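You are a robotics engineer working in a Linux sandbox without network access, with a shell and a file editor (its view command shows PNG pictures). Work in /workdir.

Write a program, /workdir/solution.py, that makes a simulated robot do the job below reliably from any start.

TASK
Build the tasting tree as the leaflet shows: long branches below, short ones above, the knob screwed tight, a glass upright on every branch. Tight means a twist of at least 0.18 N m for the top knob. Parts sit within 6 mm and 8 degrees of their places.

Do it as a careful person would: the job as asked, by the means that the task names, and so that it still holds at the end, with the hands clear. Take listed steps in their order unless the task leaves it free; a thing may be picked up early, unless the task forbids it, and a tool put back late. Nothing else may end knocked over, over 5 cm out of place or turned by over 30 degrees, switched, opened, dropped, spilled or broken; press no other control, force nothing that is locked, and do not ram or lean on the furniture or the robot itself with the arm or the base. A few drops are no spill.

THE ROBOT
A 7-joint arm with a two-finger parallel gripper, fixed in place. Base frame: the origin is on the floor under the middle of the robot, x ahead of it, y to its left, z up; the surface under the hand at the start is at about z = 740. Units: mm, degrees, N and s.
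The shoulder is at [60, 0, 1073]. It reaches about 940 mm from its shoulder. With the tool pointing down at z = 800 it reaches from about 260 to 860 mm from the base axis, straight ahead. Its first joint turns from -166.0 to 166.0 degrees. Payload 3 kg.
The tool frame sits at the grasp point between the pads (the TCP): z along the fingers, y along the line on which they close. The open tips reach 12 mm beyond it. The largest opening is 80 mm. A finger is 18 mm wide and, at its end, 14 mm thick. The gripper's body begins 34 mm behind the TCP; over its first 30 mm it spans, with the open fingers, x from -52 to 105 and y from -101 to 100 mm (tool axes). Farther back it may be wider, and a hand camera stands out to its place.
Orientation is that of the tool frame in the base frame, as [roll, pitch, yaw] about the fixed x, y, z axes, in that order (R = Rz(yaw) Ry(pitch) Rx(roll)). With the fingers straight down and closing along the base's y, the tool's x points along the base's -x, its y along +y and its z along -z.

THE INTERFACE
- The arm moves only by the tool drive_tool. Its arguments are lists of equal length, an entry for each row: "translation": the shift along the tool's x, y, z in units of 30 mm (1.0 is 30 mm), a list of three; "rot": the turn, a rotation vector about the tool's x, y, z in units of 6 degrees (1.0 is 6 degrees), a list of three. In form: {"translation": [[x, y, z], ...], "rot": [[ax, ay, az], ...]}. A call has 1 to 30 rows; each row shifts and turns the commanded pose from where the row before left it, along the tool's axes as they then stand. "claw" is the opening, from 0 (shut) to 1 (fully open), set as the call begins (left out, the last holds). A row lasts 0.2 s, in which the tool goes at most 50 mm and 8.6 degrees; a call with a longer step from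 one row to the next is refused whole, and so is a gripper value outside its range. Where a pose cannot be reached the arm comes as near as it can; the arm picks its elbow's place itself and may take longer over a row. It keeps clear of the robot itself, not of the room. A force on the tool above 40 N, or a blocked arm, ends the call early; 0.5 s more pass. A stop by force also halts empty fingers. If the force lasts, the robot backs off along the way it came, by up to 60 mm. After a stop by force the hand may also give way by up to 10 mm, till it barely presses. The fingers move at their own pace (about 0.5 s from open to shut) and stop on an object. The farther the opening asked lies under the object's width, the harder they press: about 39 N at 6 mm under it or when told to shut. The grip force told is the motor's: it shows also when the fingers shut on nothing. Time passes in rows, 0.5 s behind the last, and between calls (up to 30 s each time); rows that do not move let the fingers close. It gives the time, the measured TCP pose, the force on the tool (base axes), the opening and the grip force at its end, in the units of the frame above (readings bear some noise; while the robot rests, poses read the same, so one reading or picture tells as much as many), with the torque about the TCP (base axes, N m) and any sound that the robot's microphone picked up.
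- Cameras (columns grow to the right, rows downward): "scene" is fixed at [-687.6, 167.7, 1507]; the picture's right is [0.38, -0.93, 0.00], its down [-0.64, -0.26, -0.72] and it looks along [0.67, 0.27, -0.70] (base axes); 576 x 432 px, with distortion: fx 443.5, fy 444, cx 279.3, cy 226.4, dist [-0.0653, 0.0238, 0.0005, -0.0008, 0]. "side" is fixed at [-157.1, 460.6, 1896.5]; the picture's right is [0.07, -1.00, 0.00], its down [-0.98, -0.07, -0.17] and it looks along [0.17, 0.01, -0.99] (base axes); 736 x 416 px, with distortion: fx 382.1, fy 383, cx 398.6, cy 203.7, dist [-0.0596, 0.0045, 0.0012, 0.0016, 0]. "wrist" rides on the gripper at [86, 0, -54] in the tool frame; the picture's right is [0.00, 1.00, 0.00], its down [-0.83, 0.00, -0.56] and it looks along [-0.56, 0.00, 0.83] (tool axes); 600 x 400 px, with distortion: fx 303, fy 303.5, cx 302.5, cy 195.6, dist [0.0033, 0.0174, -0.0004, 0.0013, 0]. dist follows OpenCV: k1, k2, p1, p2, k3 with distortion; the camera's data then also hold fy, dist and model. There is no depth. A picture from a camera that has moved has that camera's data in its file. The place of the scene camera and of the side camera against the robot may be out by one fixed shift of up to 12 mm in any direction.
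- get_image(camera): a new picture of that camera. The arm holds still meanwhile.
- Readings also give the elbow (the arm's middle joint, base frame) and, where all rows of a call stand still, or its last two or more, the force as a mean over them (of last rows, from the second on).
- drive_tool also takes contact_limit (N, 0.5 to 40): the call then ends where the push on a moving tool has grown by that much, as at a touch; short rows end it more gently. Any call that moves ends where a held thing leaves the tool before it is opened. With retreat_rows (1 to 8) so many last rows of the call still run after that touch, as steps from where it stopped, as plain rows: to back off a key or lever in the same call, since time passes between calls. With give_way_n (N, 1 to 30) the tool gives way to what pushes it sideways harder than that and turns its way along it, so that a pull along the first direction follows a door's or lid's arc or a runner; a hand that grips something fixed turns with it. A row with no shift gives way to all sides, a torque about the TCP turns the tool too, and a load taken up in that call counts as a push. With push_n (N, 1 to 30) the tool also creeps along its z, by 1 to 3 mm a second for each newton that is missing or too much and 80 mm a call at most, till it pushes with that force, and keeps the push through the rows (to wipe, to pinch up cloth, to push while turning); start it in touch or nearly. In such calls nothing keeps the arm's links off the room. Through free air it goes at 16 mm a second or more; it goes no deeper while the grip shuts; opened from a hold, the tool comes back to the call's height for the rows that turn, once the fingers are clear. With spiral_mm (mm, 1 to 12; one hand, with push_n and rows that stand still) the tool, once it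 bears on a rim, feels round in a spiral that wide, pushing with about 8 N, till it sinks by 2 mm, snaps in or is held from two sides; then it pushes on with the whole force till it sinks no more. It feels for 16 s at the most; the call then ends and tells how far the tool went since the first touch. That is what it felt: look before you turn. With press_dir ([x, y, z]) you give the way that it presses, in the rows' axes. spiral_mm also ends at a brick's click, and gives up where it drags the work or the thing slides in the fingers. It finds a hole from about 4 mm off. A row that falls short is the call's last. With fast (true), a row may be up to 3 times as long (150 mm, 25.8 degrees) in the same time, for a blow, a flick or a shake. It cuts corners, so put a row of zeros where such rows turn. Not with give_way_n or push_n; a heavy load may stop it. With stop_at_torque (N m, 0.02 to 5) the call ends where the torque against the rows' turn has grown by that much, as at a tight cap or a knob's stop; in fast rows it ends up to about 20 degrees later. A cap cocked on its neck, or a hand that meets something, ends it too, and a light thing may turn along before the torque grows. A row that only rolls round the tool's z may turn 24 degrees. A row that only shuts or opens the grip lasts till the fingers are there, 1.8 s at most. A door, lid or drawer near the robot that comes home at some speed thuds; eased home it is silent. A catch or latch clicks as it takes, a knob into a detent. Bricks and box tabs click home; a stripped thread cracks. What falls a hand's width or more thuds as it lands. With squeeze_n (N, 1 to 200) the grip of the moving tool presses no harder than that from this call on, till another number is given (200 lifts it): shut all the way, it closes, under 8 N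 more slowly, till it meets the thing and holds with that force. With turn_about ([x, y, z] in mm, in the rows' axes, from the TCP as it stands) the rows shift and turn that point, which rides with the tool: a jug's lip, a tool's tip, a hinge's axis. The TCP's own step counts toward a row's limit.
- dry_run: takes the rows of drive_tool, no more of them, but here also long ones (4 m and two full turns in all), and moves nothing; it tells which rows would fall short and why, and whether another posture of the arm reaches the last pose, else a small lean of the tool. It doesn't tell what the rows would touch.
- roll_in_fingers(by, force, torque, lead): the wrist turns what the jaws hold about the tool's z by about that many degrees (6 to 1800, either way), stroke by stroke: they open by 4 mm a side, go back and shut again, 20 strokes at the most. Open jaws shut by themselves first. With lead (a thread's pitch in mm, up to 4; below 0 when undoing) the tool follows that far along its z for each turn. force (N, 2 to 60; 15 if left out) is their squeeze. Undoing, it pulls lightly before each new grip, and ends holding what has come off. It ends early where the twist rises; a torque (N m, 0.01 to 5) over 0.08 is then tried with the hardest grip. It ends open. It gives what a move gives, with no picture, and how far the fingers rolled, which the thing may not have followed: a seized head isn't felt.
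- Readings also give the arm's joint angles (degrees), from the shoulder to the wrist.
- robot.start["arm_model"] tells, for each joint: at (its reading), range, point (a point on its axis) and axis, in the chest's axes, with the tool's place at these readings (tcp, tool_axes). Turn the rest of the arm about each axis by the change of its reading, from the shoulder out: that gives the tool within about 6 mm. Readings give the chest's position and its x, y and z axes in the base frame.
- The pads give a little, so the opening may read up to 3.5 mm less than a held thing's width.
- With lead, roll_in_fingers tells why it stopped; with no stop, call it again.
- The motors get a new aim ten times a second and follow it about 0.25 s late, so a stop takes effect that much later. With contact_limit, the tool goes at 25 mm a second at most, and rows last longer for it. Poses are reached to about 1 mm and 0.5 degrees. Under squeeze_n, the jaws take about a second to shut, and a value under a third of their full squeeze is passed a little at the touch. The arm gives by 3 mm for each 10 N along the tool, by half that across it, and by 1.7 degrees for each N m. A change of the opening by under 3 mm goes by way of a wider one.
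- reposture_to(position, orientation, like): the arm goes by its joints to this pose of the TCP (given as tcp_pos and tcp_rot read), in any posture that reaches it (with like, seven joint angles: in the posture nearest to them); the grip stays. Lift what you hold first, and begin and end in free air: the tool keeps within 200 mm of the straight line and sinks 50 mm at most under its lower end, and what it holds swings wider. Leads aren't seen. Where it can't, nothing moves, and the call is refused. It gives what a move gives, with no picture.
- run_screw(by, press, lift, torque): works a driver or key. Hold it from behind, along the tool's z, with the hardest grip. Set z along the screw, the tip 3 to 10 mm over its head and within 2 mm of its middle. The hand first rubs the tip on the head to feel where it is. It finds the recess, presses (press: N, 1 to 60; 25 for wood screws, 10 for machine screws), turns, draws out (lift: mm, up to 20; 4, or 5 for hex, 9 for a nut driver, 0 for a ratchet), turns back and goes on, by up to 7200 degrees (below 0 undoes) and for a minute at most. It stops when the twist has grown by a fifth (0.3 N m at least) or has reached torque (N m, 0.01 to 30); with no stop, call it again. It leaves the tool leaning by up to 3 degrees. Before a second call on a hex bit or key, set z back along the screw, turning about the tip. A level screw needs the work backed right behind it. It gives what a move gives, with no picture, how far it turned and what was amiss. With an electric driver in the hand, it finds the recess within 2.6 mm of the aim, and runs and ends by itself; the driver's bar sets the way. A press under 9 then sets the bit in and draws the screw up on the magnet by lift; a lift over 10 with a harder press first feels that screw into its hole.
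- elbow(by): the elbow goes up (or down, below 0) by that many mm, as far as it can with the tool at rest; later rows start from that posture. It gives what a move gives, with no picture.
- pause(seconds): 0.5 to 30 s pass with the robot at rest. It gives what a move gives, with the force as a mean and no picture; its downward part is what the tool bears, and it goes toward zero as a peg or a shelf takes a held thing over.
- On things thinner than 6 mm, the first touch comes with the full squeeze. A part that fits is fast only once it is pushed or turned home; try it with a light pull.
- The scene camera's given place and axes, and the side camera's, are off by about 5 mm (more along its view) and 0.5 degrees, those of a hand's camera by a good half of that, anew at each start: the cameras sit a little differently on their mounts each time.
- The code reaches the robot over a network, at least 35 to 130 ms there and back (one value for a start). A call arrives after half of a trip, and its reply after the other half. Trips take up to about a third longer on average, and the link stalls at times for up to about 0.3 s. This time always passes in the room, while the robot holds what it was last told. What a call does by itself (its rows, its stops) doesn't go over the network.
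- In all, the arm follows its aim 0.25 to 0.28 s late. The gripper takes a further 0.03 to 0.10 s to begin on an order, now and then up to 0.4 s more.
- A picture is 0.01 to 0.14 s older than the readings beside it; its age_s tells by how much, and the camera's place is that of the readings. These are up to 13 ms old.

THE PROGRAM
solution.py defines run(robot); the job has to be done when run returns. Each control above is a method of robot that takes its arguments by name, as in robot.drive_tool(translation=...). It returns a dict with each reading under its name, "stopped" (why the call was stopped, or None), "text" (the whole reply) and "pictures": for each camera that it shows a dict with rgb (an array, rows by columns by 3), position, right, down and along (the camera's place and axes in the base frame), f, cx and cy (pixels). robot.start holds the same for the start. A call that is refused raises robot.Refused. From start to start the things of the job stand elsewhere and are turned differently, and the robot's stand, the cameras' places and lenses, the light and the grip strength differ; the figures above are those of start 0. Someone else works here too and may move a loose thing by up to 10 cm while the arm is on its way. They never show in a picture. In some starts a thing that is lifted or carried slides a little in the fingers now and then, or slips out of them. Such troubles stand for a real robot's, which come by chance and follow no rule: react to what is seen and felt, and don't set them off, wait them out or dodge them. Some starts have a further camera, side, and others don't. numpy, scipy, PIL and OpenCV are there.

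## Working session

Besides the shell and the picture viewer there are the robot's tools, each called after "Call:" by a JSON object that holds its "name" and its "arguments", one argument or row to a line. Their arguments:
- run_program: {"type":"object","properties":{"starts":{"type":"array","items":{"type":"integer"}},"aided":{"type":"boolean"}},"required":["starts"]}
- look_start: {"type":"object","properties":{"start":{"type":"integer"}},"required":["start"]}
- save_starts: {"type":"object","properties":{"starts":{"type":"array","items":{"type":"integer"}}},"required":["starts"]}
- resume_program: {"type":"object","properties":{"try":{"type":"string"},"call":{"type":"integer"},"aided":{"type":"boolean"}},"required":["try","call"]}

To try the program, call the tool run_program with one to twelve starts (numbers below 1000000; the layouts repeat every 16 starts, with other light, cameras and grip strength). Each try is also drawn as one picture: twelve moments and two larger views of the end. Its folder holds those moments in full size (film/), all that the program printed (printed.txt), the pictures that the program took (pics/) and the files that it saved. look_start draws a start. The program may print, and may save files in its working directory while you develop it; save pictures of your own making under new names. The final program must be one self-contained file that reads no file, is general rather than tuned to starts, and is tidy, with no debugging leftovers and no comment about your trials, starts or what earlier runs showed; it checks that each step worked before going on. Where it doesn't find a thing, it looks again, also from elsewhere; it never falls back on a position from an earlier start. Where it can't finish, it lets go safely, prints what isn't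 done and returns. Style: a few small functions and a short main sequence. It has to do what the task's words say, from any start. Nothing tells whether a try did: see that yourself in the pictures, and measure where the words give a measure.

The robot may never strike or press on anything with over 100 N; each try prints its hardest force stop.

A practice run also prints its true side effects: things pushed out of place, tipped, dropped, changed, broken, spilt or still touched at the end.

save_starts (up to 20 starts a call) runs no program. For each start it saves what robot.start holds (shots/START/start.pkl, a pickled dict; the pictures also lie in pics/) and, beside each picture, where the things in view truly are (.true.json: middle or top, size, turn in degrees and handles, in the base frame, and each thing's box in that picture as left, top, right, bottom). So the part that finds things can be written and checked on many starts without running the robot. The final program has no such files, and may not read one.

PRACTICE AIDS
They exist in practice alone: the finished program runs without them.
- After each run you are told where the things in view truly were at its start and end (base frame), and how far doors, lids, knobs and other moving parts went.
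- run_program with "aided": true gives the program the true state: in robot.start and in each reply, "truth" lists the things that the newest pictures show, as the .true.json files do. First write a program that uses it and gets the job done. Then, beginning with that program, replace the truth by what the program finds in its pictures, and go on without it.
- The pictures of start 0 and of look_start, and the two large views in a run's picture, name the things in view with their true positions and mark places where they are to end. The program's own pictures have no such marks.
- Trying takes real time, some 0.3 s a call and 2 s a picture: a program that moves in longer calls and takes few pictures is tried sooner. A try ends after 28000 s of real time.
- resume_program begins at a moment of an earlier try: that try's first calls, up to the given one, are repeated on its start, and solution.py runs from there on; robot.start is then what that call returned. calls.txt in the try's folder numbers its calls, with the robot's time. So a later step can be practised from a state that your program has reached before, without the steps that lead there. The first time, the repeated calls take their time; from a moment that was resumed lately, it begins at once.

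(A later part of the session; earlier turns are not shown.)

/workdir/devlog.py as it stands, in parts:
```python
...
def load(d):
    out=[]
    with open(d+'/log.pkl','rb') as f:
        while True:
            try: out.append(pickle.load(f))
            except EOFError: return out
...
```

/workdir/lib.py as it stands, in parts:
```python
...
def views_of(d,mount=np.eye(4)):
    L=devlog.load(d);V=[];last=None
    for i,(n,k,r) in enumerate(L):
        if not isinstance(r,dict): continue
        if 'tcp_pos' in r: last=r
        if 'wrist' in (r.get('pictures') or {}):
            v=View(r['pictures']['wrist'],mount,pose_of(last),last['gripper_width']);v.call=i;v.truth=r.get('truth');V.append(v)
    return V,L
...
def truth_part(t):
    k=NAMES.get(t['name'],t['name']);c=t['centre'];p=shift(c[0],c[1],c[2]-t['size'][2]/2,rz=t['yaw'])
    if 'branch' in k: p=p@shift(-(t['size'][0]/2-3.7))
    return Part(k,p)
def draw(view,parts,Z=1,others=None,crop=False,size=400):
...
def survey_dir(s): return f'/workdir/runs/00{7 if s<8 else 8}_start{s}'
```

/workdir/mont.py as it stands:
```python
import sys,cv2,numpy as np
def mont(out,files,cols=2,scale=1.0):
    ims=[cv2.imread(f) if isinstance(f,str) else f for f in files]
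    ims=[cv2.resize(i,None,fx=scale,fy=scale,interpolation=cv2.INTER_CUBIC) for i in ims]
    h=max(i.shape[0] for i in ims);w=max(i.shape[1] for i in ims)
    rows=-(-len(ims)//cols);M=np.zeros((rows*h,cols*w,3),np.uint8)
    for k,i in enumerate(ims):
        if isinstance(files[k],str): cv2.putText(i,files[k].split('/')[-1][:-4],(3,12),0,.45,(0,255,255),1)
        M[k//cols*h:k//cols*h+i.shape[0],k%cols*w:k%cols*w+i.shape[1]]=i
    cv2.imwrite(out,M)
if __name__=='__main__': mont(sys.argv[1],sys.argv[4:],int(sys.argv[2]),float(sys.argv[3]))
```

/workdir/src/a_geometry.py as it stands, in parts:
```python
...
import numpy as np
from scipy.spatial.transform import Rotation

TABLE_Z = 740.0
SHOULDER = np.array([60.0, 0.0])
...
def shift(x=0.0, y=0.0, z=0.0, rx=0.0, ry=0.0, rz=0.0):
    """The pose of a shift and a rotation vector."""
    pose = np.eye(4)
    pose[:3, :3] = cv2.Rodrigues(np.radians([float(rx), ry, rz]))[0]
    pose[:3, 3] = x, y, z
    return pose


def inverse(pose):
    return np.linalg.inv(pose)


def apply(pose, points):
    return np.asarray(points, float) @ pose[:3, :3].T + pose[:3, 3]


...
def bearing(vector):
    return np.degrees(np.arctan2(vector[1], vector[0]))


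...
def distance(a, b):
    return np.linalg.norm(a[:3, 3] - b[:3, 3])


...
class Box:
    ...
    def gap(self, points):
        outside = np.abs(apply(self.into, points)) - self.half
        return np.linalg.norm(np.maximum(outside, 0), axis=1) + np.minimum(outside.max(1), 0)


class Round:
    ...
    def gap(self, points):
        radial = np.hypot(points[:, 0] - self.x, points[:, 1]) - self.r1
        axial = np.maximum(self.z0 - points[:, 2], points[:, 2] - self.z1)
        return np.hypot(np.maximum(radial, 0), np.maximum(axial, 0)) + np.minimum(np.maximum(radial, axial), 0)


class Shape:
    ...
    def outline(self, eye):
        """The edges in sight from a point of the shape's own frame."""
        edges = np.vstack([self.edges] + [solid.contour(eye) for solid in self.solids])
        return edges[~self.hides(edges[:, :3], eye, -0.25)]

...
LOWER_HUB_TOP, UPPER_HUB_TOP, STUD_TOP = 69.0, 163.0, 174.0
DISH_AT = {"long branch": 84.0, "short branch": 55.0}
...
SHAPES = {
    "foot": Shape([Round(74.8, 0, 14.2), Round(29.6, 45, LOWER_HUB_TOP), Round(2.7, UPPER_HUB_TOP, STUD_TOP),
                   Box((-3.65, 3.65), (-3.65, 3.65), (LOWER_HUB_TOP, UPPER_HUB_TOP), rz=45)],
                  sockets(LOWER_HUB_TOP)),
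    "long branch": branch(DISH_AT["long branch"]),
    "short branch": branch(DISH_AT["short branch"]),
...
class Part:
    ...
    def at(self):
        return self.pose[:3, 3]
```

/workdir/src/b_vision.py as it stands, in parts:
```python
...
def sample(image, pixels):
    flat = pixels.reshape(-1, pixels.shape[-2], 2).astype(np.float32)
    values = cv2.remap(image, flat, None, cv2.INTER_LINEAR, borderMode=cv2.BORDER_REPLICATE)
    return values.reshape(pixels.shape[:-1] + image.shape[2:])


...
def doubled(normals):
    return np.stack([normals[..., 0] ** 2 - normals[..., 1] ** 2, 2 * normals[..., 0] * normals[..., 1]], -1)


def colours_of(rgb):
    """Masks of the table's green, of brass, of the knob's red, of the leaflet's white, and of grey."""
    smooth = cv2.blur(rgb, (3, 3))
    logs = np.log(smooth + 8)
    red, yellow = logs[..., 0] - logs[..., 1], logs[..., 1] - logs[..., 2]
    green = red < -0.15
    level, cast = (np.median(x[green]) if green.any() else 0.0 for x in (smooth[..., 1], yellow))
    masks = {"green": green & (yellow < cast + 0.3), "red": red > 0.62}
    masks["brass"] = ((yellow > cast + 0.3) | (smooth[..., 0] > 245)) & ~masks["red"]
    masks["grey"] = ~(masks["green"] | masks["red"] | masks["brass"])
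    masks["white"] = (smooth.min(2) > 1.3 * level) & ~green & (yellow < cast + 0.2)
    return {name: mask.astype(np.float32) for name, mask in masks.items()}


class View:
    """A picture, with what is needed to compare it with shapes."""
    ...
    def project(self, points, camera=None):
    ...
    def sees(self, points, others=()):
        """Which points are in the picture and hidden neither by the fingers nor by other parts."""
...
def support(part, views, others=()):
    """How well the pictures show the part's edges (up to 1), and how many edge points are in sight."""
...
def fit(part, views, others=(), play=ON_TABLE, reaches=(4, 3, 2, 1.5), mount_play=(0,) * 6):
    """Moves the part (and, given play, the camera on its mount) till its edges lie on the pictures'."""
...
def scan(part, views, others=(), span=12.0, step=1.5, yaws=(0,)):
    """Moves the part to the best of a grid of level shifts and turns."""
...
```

View /workdir/v/a.png

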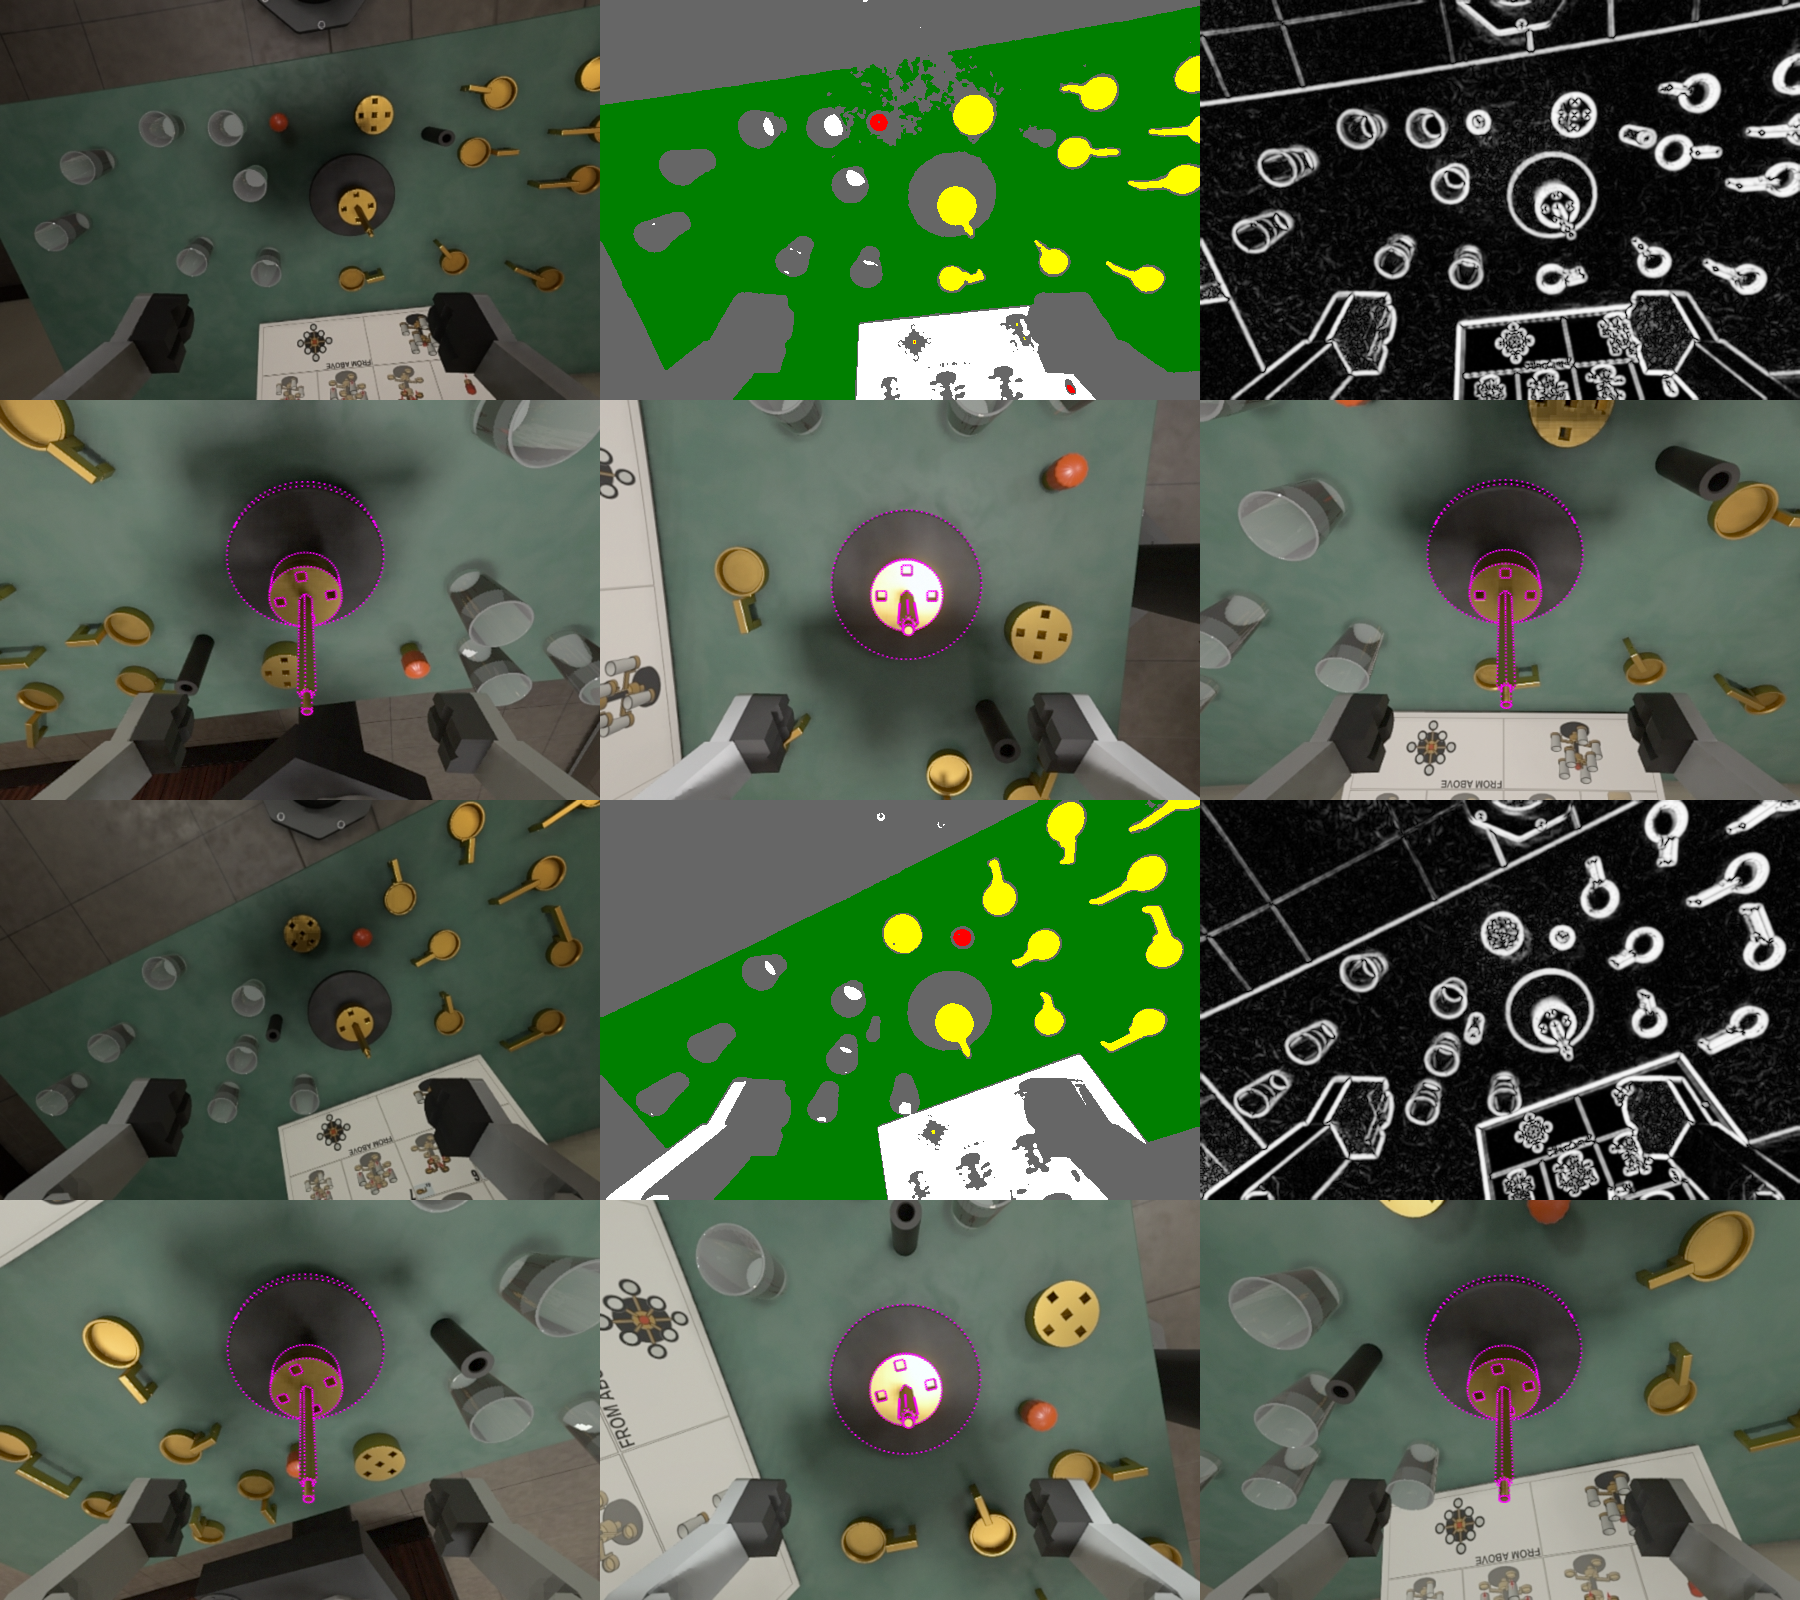

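```bash
cd /workdir; cat > src/b_vision2.py <<'E'
# ---------------------------------------------------------------- finding parts

def rays_to_level(view, mask, z):
    """Where the pixels of a mask's largest patch lie on a level plane."""
    count, labels, stats, _ = cv2.connectedComponentsWithStats(cv2.erode(mask, np.ones((3, 3))).astype(np.uint8))
    if count < 2:
        return np.empty((0, 2))
    pixels = np.argwhere((labels == 1 + stats[1:, 4].argmax())[::3, ::3])[:, ::-1] * 3.0
    lens = view.lens
    matrix = np.array([[lens["f"], 0, lens["cx"]], [0, lens["fy"], lens["cy"]], [0, 0, 1.0]])
    flat = cv2.undistortPoints(pixels[:, None].copy(), matrix, np.array(lens["dist"], float))[:, 0]
    rays, eye = np.c_[flat, np.ones(len(flat))] @ view.camera[:3, :3].T, view.camera[:3, 3]
    rays = rays[rays[:, 2] < -0.2]
    return (eye + rays * (z - eye[2]) / rays[:, 2:])[:, :2]


def table_top(views, step):
    """A grid over as much of the table within reach as the views have shown."""
    green = np.vstack([rays_to_level(view, view.colours["green"], TABLE_Z) for view in views])
    grid = np.mgrid[-1000:1000:step, -1000:1000:step].reshape(2, -1).T
    grid = grid[np.hypot(*grid.T) < 1000] + SHOULDER
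    grid = grid[Delaunay(green[ConvexHull(green).vertices]).find_simplex(grid) >= 0]
    return np.c_[grid, np.full(len(grid), TABLE_Z)]


def tint(views, points, colour, others=()):
    """The share of the views that show a colour at each point, and the number that see the point."""
    seen = np.array([view.sees(points, others) for view in views])
    shown = np.array([sample(view.colours[colour], view.project(points)[:, None])[:, 0] for view in views])
    return (seen * shown).sum(0) / (seen.sum(0) + 0.01), seen.sum(0)


def find_leaflet(views):
    """The leaflet is white where the table would else be seen."""
    card = SHAPES["leaflet"].solids[0]
    inside = apply(card.frame, np.mgrid[-140:141:28, -200:201:40, 0:1].reshape(3, -1).T)
    rim = apply(card.frame, card.half * [[x, y, 0] for t in np.linspace(-1, 1, 9)
                                         for x, y in ((-1.1, t), (t, -1.07), (t, 1.07))])

    def misfit(x):
        pose = shift(x[0], x[1], TABLE_Z, rz=x[2] / 4)
        (white, seen), (beside, _) = (tint(views, apply(pose, points), "white") for points in (inside, rim))
        return 0.5 * beside.mean() - ((white - 0.3) * (seen > 0)).mean()

    grid = table_top(views, 25.0)
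    white, seen = tint(views, grid + [0, 0, 60], "white")
    middle = np.median(grid[np.argsort(-white * np.minimum(seen, 3))[:60], :2], axis=0)
    guesses = [np.r_[middle + [dx, dy], 4 * (bearing(middle - SHOULDER) + turn)]
               for dx in (-70, 0, 70) for dy in (-70, 0, 70) for turn in (-25, 0, 25)]
    best = min(guesses, key=misfit)
    for size in (40, 15):
        best = minimize(misfit, best, method="Nelder-Mead",
                        options={"initial_simplex": best + size * np.eye(4, 3), "xatol": 2, "maxfev": 90}).x
    leaflet = Part("leaflet", shift(best[0], best[1], TABLE_Z, rz=best[2] / 4))
    fit(leaflet, views, reaches=(10, 8, 6, 4, 3))
    return leaflet


RINGS = {"foot": (14.2, 74.8, "grey"), "hub": (24, 29.6, "brass"), "branch": (12.3, 24.7, "brass"),
         "glass": (68.2, 26.1, "grey"), "sleeve": (70, 11.9, "grey"), "knob": (28, 14.0, "red")}


def ring_places(family, views, grid, others, most):
    """The places on the table over which the family's top rim shows best, in its colour."""
    z, radius, colour = RINGS[family]
    colour = "brass" if family == "foot" else colour
    share, _ = tint(views, grid + [0, 0, LOWER_HUB_TOP if family == "foot" else z], colour, others)
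    grid = grid[share > 0.45]
    a = np.linspace(0, 2 * np.pi, 20, endpoint=False)
    ring, total, count = np.c_[radius * np.cos(a), radius * np.sin(a), z + 0 * a], np.zeros(len(grid)), 0.5
    for view in views:
        seen = view.sees(grid + [0, 0, z], others)
        if seen.any():
            pixels = view.project(grid[seen, None] + ring)
            along = np.roll(pixels, 1, 1) - np.roll(pixels, -1, 1)
            along /= np.linalg.norm(along, axis=2, keepdims=True) + 1e-9
            total[seen] -= (sample(view.grain, pixels) * doubled(along)).sum(2).mean(1)
        count = count + seen
    score, places = total / count, []
    while len(places) < most and len(grid) and score.max() > 0.15:
        places.append(grid[score.argmax()])
        score[np.linalg.norm(grid - places[-1], axis=1) < 22] = 0
    return places


def guesses_at(family, place, views, others):
    """Parts that may stand at a place; a branch's bar tells its direction."""
    if family != "branch":
        return [Part(family, shift(*place))]
    yaws = np.arange(0, 360, 3.0)
    bar = np.array([(-r, side, 29) for side in (0, -11, 11) for r in range(30, 58, 4)])
    points = np.vstack([apply(shift(*place, rz=yaw), bar) for yaw in yaws])
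    brass = tint(views, points, "brass", others)[0].reshape(len(yaws), 3, -1).mean(2) @ [1, -0.2, -0.2]
    yaw = yaws[(brass + np.roll(brass, 1) + np.roll(brass, -1)).argmax()]
    return [Part(kind, shift(*place, rz=yaw) @ shift(-dish)) for kind, dish in DISH_AT.items()]


def overlap(a, b):
    return distance(a.pose, b.pose) < 250 and b.shape.gap(apply(inverse(b.pose) @ a.pose, a.shape.cloud)).min() < -1


def find_parts(families, views, grid, others):
    """The parts that stand on the grid besides the others, best seen first."""
    found = []
    for family in families:
        for place in ring_places(family, views, grid, others, 14 if family in ("branch", "glass") else 3):
            rated = []
            for part in guesses_at(family, place, views, others):
                if family in ("foot", "hub"):
                    scan(part, views, others, span=1.5, yaws=range(0, 90, 6))
                fit(part, views, others)
                part.score, count = support(part, views, others)
                rated.append(((part.score - 0.3) * count, part))
            found.append(max(rated, key=lambda pair: pair[0])[1])
    parts = []
    for part in sorted(found, key=lambda part: -part.score):
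        if part.score > 0.2 and not any(overlap(part, other) for other in parts + list(others)):
            parts.append(part)
    return parts
E
sed -i 's/^from scipy.spatial.transform import Rotation/from scipy.optimize import minimize\nfrom scipy.spatial import ConvexHull, Delaunay\nfrom scipy.spatial.transform import Rotation/' src/a_geometry.py
python - <<'E'
s=open('/workdir/src/b_vision.py').read()
s=s.replace('''    flat = pixels.reshape(-1, pixels.shape[-2], 2).astype(np.float32)
    values = cv2.remap(image, flat, None, cv2.INTER_LINEAR, borderMode=cv2.BORDER_REPLICATE)
    return values.reshape(pixels.shape[:-1] + image.shape[2:])
''','''    """An image's values at an array of pixels."""
    count = pixels.size // 2
    flat = np.resize(pixels.astype(np.float32), (count // 256 + 1, 256, 2))
    values = cv2.remap(image, flat, None, cv2.INTER_LINEAR, borderMode=cv2.BORDER_REPLICATE)
    return values.reshape(flat.size // 2, -1)[:count].reshape(pixels.shape[:-1] + image.shape[2:])
''')
open('/workdir/src/b_vision.py','w').write(s)
s=open('/workdir/src/b_vision2.py').read()
s=s.replace("view.project(points)[:, None])[:, 0]","view.project(points))")
open('/workdir/src/b_vision2.py','w').write(s)
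E
cat > t.py <<'E'
from lib import *
import time,sys
ims=[]
for s in eval(sys.argv[1]):
    V,L=views_of(survey_dir(s),pickle.load(open(f'v/mount{s}.pkl','rb')));t0=time.time();W=V[1:5]
    lf=find_leaflet(W);t1=time.time();grid=table_top(W,3.)
    P=find_parts(['foot'],W,grid,[lf]);P+=find_parts(['hub','branch','glass','sleeve','knob'],W,grid,[lf]+P[:1])
    T={}
    for v in W:
        for t in v.truth: T[(t['name'],tuple(t['centre']))]=truth_part(t)
    print(s,len(grid),'t',round(t1-t0,1),round(time.time()-t1,1),'leaf',lf.at[:2].round(),round(bearing(lf.pose[:2,0])),round(support(lf,W)[0],2))
    for k in SHAPES:
        o=[]
        for p in P:
            if p.kind==k:
                d=min([distance(p.pose,t.pose) for t in T.values() if t.kind==k]+[99]);o.append(f'{p.score:.2f}'+('' if d<3 else f'({d:.0f})' if d<30 else '*'))
        if o: print('  ',k[:5],*o,end='')
    print()
    pickle.dump([(p.kind,p.pose,p.score) for p in P]+[('leaflet',lf.pose,1)],open(f'v/parts{s}.pkl','wb'))
    ims.append(draw(W[1],P+[lf]))
mont('v/a.png',ims[:9],3)
E
python t.py 'range(16)'
```

```text
0 89747 t 0.9 8.2 leaf [-10. 769.] 86 0.88
   foot 0.72   long  0.72(4) 0.70 0.66(4) 0.62(8)   short 0.69 0.68* 0.68 0.63(3)   sleev 0.76 0.24*   hub 0.74   knob 0.79*   glass 0.68 0.68 0.67 0.65* 0.65 0.64 0.62* 0.60
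1 88809 t 1.3 8.1 leaf [179. 713.] 88 0.92
   foot 0.73   long  0.70(3) 0.68 0.68 0.66(5)   short 0.72 0.69 0.63 0.59*   sleev 0.81   hub 0.76 0.23*   knob 0.81*   glass 0.74 0.73 0.72 0.70(3) 0.69 0.66* 0.66 0.63* 0.22*
2 81181 t 0.8 7.2 leaf [660. 597.] 44 0.93
   foot 0.71   long  0.74 0.66 0.64 0.60   short 0.73 0.65 0.60* 0.58   sleev 0.73 0.29*   hub 0.73   knob 0.84*   glass 0.67 0.67 0.66 0.65 0.63* 0.63(3) 0.62(3) 0.60*
3 81719 t 0.7 7.5 leaf [165. 800.] 112 -0.01
   foot 0.72   long  0.70 0.68 0.68 0.52(6)   short 0.76 0.73 0.65 0.52*   sleev 0.75 0.23*   hub 0.72   knob 0.81*   glass 0.70 0.68 0.68 0.67* 0.66(4) 0.65 0.64* 0.63 0.21*
4 67206 t 1.0 6.6 leaf [ 29. 822.] 93 0.91
   foot 0.73   long  0.65(3) 0.60   short 0.73 0.67 0.64*   sleev 0.76   hub 0.75   knob 0.79*   glass 0.68 0.67* 0.66 0.66 0.65 0.65* 0.62 0.61 0.24*
5 73091 t 0.7 7.5 leaf [321. 863.] 99 0.9
   foot 0.74   long  0.75 0.73 0.71 0.64   short 0.70 0.68 0.62* 0.61   sleev 0.82 0.23*   hub 0.70   knob 0.82*   glass 0.69 0.68 0.68 0.65* 0.65 0.64 0.64 0.60*
6 93683 t 1.5 9.0 leaf [173. 711.] 88 0.89
   foot 0.75   long  0.73 0.72 0.68 0.66   short 0.70 0.68 0.65* 0.54   sleev 0.78 0.21*   hub 0.74   knob 0.84*   glass 0.74 0.72 0.69* 0.69 0.68 0.68* 0.68 0.68
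7 73160 t 1.1 9.7 leaf [179. 756.] 98 0.9
   foot 0.74   long  0.73 0.64 0.61   short 0.75 0.68* 0.68   sleev 0.77 0.23*   hub 0.73   knob 0.83*   glass 0.69* 0.67 0.66 0.65 0.63 0.61 0.60 0.57* 0.22*
8 12909 t 1.3 1.2 leaf [234. 765.] 102 0.06
   glass 0.65 0.63 0.57* 0.25*
9 83865 t 1.1 7.9 leaf [149. 737.] 52 0.09
   foot 0.71   long  0.79 0.76(3) 0.71(5)   short 0.80(3) 0.71 0.69* 0.58(4)   sleev 0.75   hub 0.66   knob 0.82*   glass 0.70* 0.69 0.69 0.67* 0.67 0.66 0.64 0.60 0.33*
10 65488 t 0.8 8.7 leaf [141. 863.] 91 0.89
   foot 0.75   long  0.73 0.70 0.62 0.61   short 0.70 0.69 0.62*   sleev 0.77 0.25*   hub 0.73   knob 0.77*   glass 0.70* 0.68 0.68 0.66 0.65 0.64 0.61 0.58*
11 70553 t 1.2 7.1 leaf [647. 431.] 38 0.91
   foot 0.68   long  0.69 0.66(3)   short 0.64 0.61 0.52*   sleev 0.75   knob 0.80*   glass 0.70 0.68(4) 0.68(3) 0.64* 0.64* 0.63 0.58
12 88903 t 1.0 9.8 leaf [129. 753.] 89 0.88
   foot 0.71   long  0.75 0.66 0.60(3) 0.59   short 0.69 0.65 0.63* 0.62   sleev 0.66   hub 0.68   knob 0.80*   glass 0.67 0.66 0.66 0.65 0.65* 0.62 0.61* 0.58
13 79180 t 0.9 7.8 leaf [259. 781.] 89 0.9
   foot 0.72   long  0.71(3) 0.70(4) 0.67(3) 0.65   short 0.69 0.68 0.67 0.62*   sleev 0.78   hub 0.73   knob 0.86*   glass 0.69 0.68 0.67 0.67 0.66 0.65* 0.64* 0.64
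14 55037 t 0.9 5.5 leaf [299. 772.] 89 0.91
   foot 0.74   long  0.69   short 0.63   sleev 0.20*   knob 0.83*   glass 0.71 0.69 0.68 0.65 0.65 0.65* 0.65 0.58* 0.28* 0.21*
15 74264 t 1.1 8.5 leaf [218. 877.] 86 0.81
   foot 0.73   long  0.71 0.69 0.68 0.63   short 0.74 0.71 0.60* 0.55   sleev 0.77   hub 0.73 0.24* 0.23*   knob 0.81*   glass 0.70* 0.67 0.66 0.66 0.64 0.62* 0.61 0.61
```

View /workdir/v/a.png

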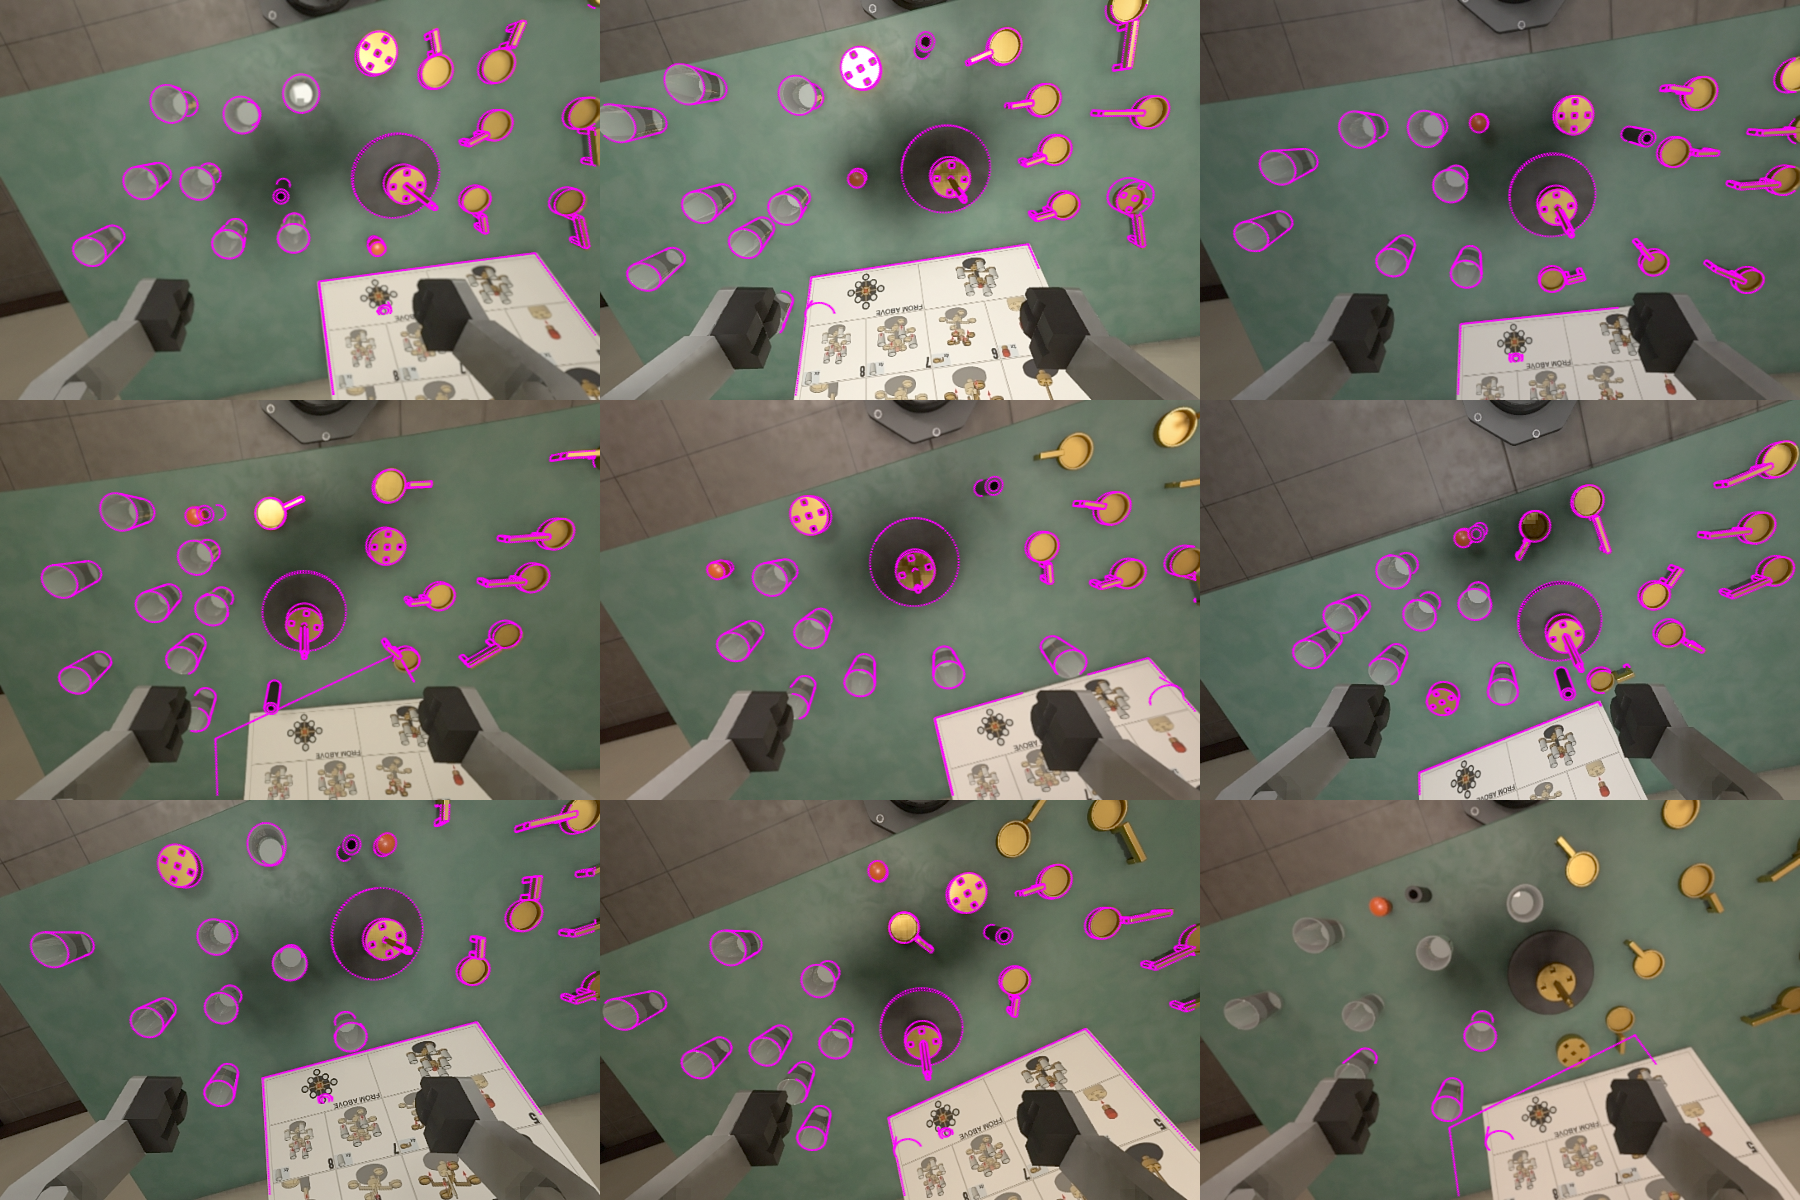

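```bash
cd /workdir; cat > t2.py <<'E'
from lib import *
for s in range(16):
    V,L=views_of(survey_dir(s),pickle.load(open(f'v/mount{s}.pkl','rb')))
    o=[]
    for v in (V[2],V[6],View(L[0][2]['pictures']['scene'])):
        l=np.log(cv2.blur(v.lens['rgb'].astype(np.float32),(3,3))+8);red=l[...,0]-l[...,1];y=l[...,1]-l[...,2]
        o.append(np.percentile(red,[2,10,30]))
    v=V[2];l=np.log(cv2.blur(v.lens['rgb'].astype(np.float32),(3,3))+8);red=l[...,0]-l[...,1]
    P=[Part(k,p) for k,p,sc in pickle.load(open(f'v/parts{s}.pkl','rb')) if sc>.5]
    g=[np.median(sample(red,v.outline(p)[1].mean(0)[None]+np.random.randn(30,2)*3)) for p in P if p.kind=='glass' and len(v.outline(p)[1])>50]
    print(s,*o,'glass',np.round([min(g),max(g)],2),'finger',np.median(red[305:330,145:170]).round(2))
E
python t2.py
```

```text
0 [-0.26 -0.24 -0.21] [-0.24 -0.21 -0.18] [-0.21 -0.18  0.02] glass [-0.02  0.01] finger 0.06
1 [-0.27 -0.24 -0.2 ] [-0.24 -0.21 -0.18] [-0.24 -0.21  0.03] glass [-0.03 -0.01] finger 0.07
2 [-0.27 -0.24 -0.21] [-0.25 -0.22 -0.19] [-0.2  -0.18 -0.12] glass [-0.04  0.01] finger 0.06
3 [-0.24 -0.22 -0.19] [-0.23 -0.2  -0.17] [-0.23 -0.19  0.06] glass [-0.02  0.01] finger 0.09
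4 [-0.22 -0.19 -0.16] [-0.21 -0.18 -0.15] [-0.25 -0.22 -0.02] glass [0.02 0.04] finger 0.11
5 [-0.27 -0.24 -0.21] [-0.25 -0.22 -0.18] [-0.25 -0.22 -0.17] glass [-0.05 -0.  ] finger 0.06
6 [-0.26 -0.24 -0.21] [-0.24 -0.22 -0.18] [-0.25 -0.23 -0.19] glass [-0.03  0.01] finger 0.06
7 [-0.21 -0.18 -0.15] [-0.2  -0.17 -0.13] [-0.22 -0.19 -0.14] glass [0.02 0.04] finger 0.12
8 [-0.18 -0.16 -0.13] [-0.16 -0.14 -0.1 ] [-0.24 -0.22 -0.18] glass [0.06 0.08] finger 0.15
9 [-0.25 -0.22 -0.18] [-0.22 -0.19 -0.16] [-0.2  -0.18 -0.14] glass [-0.02  0.02] finger 0.07
10 [-0.22 -0.19 -0.16] [-0.19 -0.17 -0.13] [-0.24 -0.2  -0.  ] glass [0.01 0.04] finger 0.12
11 [-0.2  -0.18 -0.15] [-0.18 -0.15 -0.12] [-0.24 -0.2   0.06] glass [0.03 0.06] finger 0.12
12 [-0.23 -0.21 -0.18] [-0.21 -0.19 -0.15] [-0.22 -0.18  0.02] glass [-0.01  0.03] finger 0.1
13 [-0.3  -0.27 -0.24] [-0.27 -0.25 -0.21] [-0.19 -0.16 -0.1 ] glass [-0.07 -0.02] finger 0.03
14 [-0.2  -0.17 -0.14] [-0.18 -0.16 -0.13] [-0.19 -0.17 -0.12] glass [0.03 0.05] finger 0.13
15 [-0.24 -0.22 -0.18] [-0.23 -0.21 -0.17] [-0.2  -0.18 -0.13] glass [-0.02  0.04] finger 0.08
```

```bash
cd /workdir; python - <<'E'
s=open('src/b_vision.py').read()
s=s.replace('''    green = red < -0.15
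    level, cast = (np.median(x[green]) if green.any() else 0.0 for x in (smooth[..., 1], yellow))
    masks = {"green": green & (yellow < cast + 0.3), "red": red > 0.62}
''','''    red -= np.percentile(red, 4)
    green = red < 0.13
    level, cast = np.median(smooth[..., 1][green]), np.median(yellow[green])
    masks = {"green": green & (yellow < cast + 0.3), "red": red > 0.85}
''')
open('src/b_vision.py','w').write(s)
s=open('src/b_vision2.py').read()
a=s.index('def find_leaflet');b=s.index('RINGS =')
s=s[:a]+'''def find_leaflet(views):
    """The pose in which the card covers most white and has least white beside it."""
    card = SHAPES["leaflet"].solids[0]
    inside = [(x, y, 0) for x in np.linspace(-0.93, 0.6, 6) for y in np.linspace(-0.95, 0.95, 8)]
    beside = [point for t in np.linspace(-1, 1, 8) for point in ((-1.1, t, 0), (t, -1.07, 0), (t, 1.07, 0))]
    points = apply(card.frame, card.half * np.array(inside + beside))
    signs = np.r_[np.ones(len(inside)), -np.ones(len(beside))]
    grid = table_top(views, 25.0)
    white, seen = tint(views, grid + [0, 0, 60], "white")
    middle = np.median(grid[np.argsort(-white * np.minimum(seen, 3))[:80]], axis=0)
    pose = shift(*middle, rz=bearing(middle[:2] - SHOULDER))
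    for step, ticks in ((40.0, range(-4, 5)), (16.0, range(-3, 4)), (6.0, range(-2, 3))):
        poses = [pose @ shift(step * i, step * j, rz=step * k / 5) for i, j, k in itertools.product(ticks, repeat=3)]
        white, seen = tint(views, np.vstack([apply(pose, points) for pose in poses]), "white")
        pose = poses[(((white - 0.4) * np.sqrt(seen)).reshape(len(poses), -1) @ signs).argmax()]
    leaflet = Part("leaflet", pose)
    fit(leaflet, views, reaches=(10, 8, 6, 4, 3))
    return leaflet


'''+s[b:]
s=s.replace("part.score > 0.2 and","part.score > 0.3 and")
open('src/b_vision2.py','w').write(s)
E
sed -i '/^from scipy.optimize import minimize/d' src/a_geometry.py
python t.py 'range(16)'
```

```text
0 89842 t 0.7 9.9 leaf [-10. 769.] 86 0.88
   foot 0.72   long  0.72(4) 0.70 0.66(4) 0.62(8)   short 0.69 0.68* 0.68 0.63(3)   sleev 0.76   hub 0.74   knob 0.79*   glass 0.68 0.68 0.67 0.65* 0.65 0.64 0.62* 0.60
1 88930 t 0.6 9.0 leaf [179. 713.] 88 0.92
   foot 0.73   long  0.70(3) 0.68 0.68 0.66(5)   short 0.72 0.69 0.63 0.59*   sleev 0.81   hub 0.76   knob 0.81*   glass 0.74 0.73 0.72 0.70(3) 0.69 0.66* 0.66 0.63*
2 81434 t 0.5 8.6 leaf [660. 597.] 44 0.93
   foot 0.71   long  0.74 0.66 0.64 0.60   short 0.73 0.65 0.60* 0.58   sleev 0.73   hub 0.73   knob 0.84*   glass 0.67 0.67 0.66 0.65 0.63* 0.63(3) 0.62(3) 0.60*
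3 82293 t 0.4 8.4 leaf [ 64. 829.] 89 0.87
   foot 0.72   long  0.70 0.68 0.68 0.52(6)   short 0.76 0.73 0.65 0.56*   sleev 0.75   hub 0.72   knob 0.81*   glass 0.70 0.68 0.68 0.67* 0.66(4) 0.65 0.64* 0.63
4 82254 t 0.5 7.5 leaf [ 29. 822.] 93 0.91
   foot 0.73   long  0.73(3) 0.67 0.65(3) 0.60   short 0.74 0.73 0.67 0.64*   sleev 0.76   hub 0.75   knob 0.79*   glass 0.68 0.67* 0.66 0.66 0.65 0.65* 0.62 0.61
5 73145 t 0.4 7.3 leaf [321. 863.] 99 0.9
   foot 0.74   long  0.75 0.73 0.71 0.64   short 0.70 0.68 0.63 0.62*   sleev 0.82   hub 0.70   knob 0.82*   glass 0.69 0.68 0.68 0.65* 0.65 0.64 0.64 0.60*
6 94093 t 0.4 6.6 leaf [173. 711.] 88 0.89
   foot 0.75   long  0.73 0.72 0.68 0.66   short 0.70 0.68 0.65* 0.54   sleev 0.78   hub 0.74   knob 0.84*   glass 0.74 0.72 0.69* 0.69 0.68 0.68* 0.68 0.68
7 87811 t 0.4 8.1 leaf [179. 756.] 98 0.9
   foot 0.74   long  0.74 0.73 0.64 0.61   short 0.76 0.75 0.68* 0.68   sleev 0.77   hub 0.73   knob 0.83*   glass 0.69* 0.67 0.66 0.65 0.63 0.61 0.60 0.57*
8 88847 t 0.4 7.1 leaf [145. 780.] 90 0.9
   foot 0.73   long  0.79 0.66 0.63 0.58   short 0.76 0.71 0.70 0.66*   sleev 0.73   hub 0.70   knob 0.79*   glass 0.69 0.68* 0.65 0.65 0.63 0.61 0.61 0.57*
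9 92568 t 0.4 6.9 leaf [232. 704.] 95 0.91
   foot 0.71   long  0.79 0.78 0.76(3) 0.71(5)   short 0.80(3) 0.71 0.69* 0.58(4)   sleev 0.75   hub 0.66   knob 0.82*   glass 0.70* 0.69 0.69 0.67* 0.67 0.66 0.64 0.60 0.33*
10 73590 t 0.4 7.0 leaf [141. 863.] 91 0.89
   foot 0.75   long  0.73 0.70 0.62 0.61   short 0.70 0.69 0.69 0.62*   sleev 0.77   hub 0.73   knob 0.77*   glass 0.70* 0.68 0.68 0.66 0.65 0.64 0.61 0.58*
11 87630 t 0.4 6.4 leaf [647. 431.] 38 0.91
   foot 0.68   long  0.80 0.69 0.68 0.66(3)   short 0.69 0.64 0.61 0.52*   sleev 0.75   hub 0.71   knob 0.80*   glass 0.70 0.68(4) 0.68(3) 0.64* 0.64* 0.63 0.61 0.58
12 89819 t 0.5 7.4 leaf [129. 753.] 89 0.88
   foot 0.71   long  0.75 0.66 0.60(3) 0.59   short 0.69 0.65 0.63* 0.62   sleev 0.66   hub 0.68   knob 0.80*   glass 0.67 0.66 0.66 0.65 0.65* 0.62 0.61* 0.58
13 79167 t 0.4 7.4 leaf [259. 781.] 89 0.9
   foot 0.72   long  0.71(3) 0.70(4) 0.67(3) 0.65   short 0.69 0.68 0.67 0.62*   sleev 0.78   hub 0.73   knob 0.86*   glass 0.69 0.68 0.67 0.67 0.66 0.65* 0.64* 0.64
14 87544 t 0.4 7.7 leaf [299. 772.] 89 0.91
   foot 0.74   long  0.78 0.73 0.69 0.69   short 0.77 0.72 0.65* 0.63   sleev 0.79   hub 0.79   knob 0.83*   glass 0.71 0.69 0.68 0.65 0.65 0.65* 0.65 0.58*
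15 74815 t 0.4 6.9 leaf [218. 877.] 86 0.81
   foot 0.73   long  0.71 0.69 0.68 0.63   short 0.74 0.71 0.60* 0.55   sleev 0.77   hub 0.73   knob 0.81*   glass 0.70* 0.67 0.66 0.66 0.64 0.62* 0.61 0.61
```

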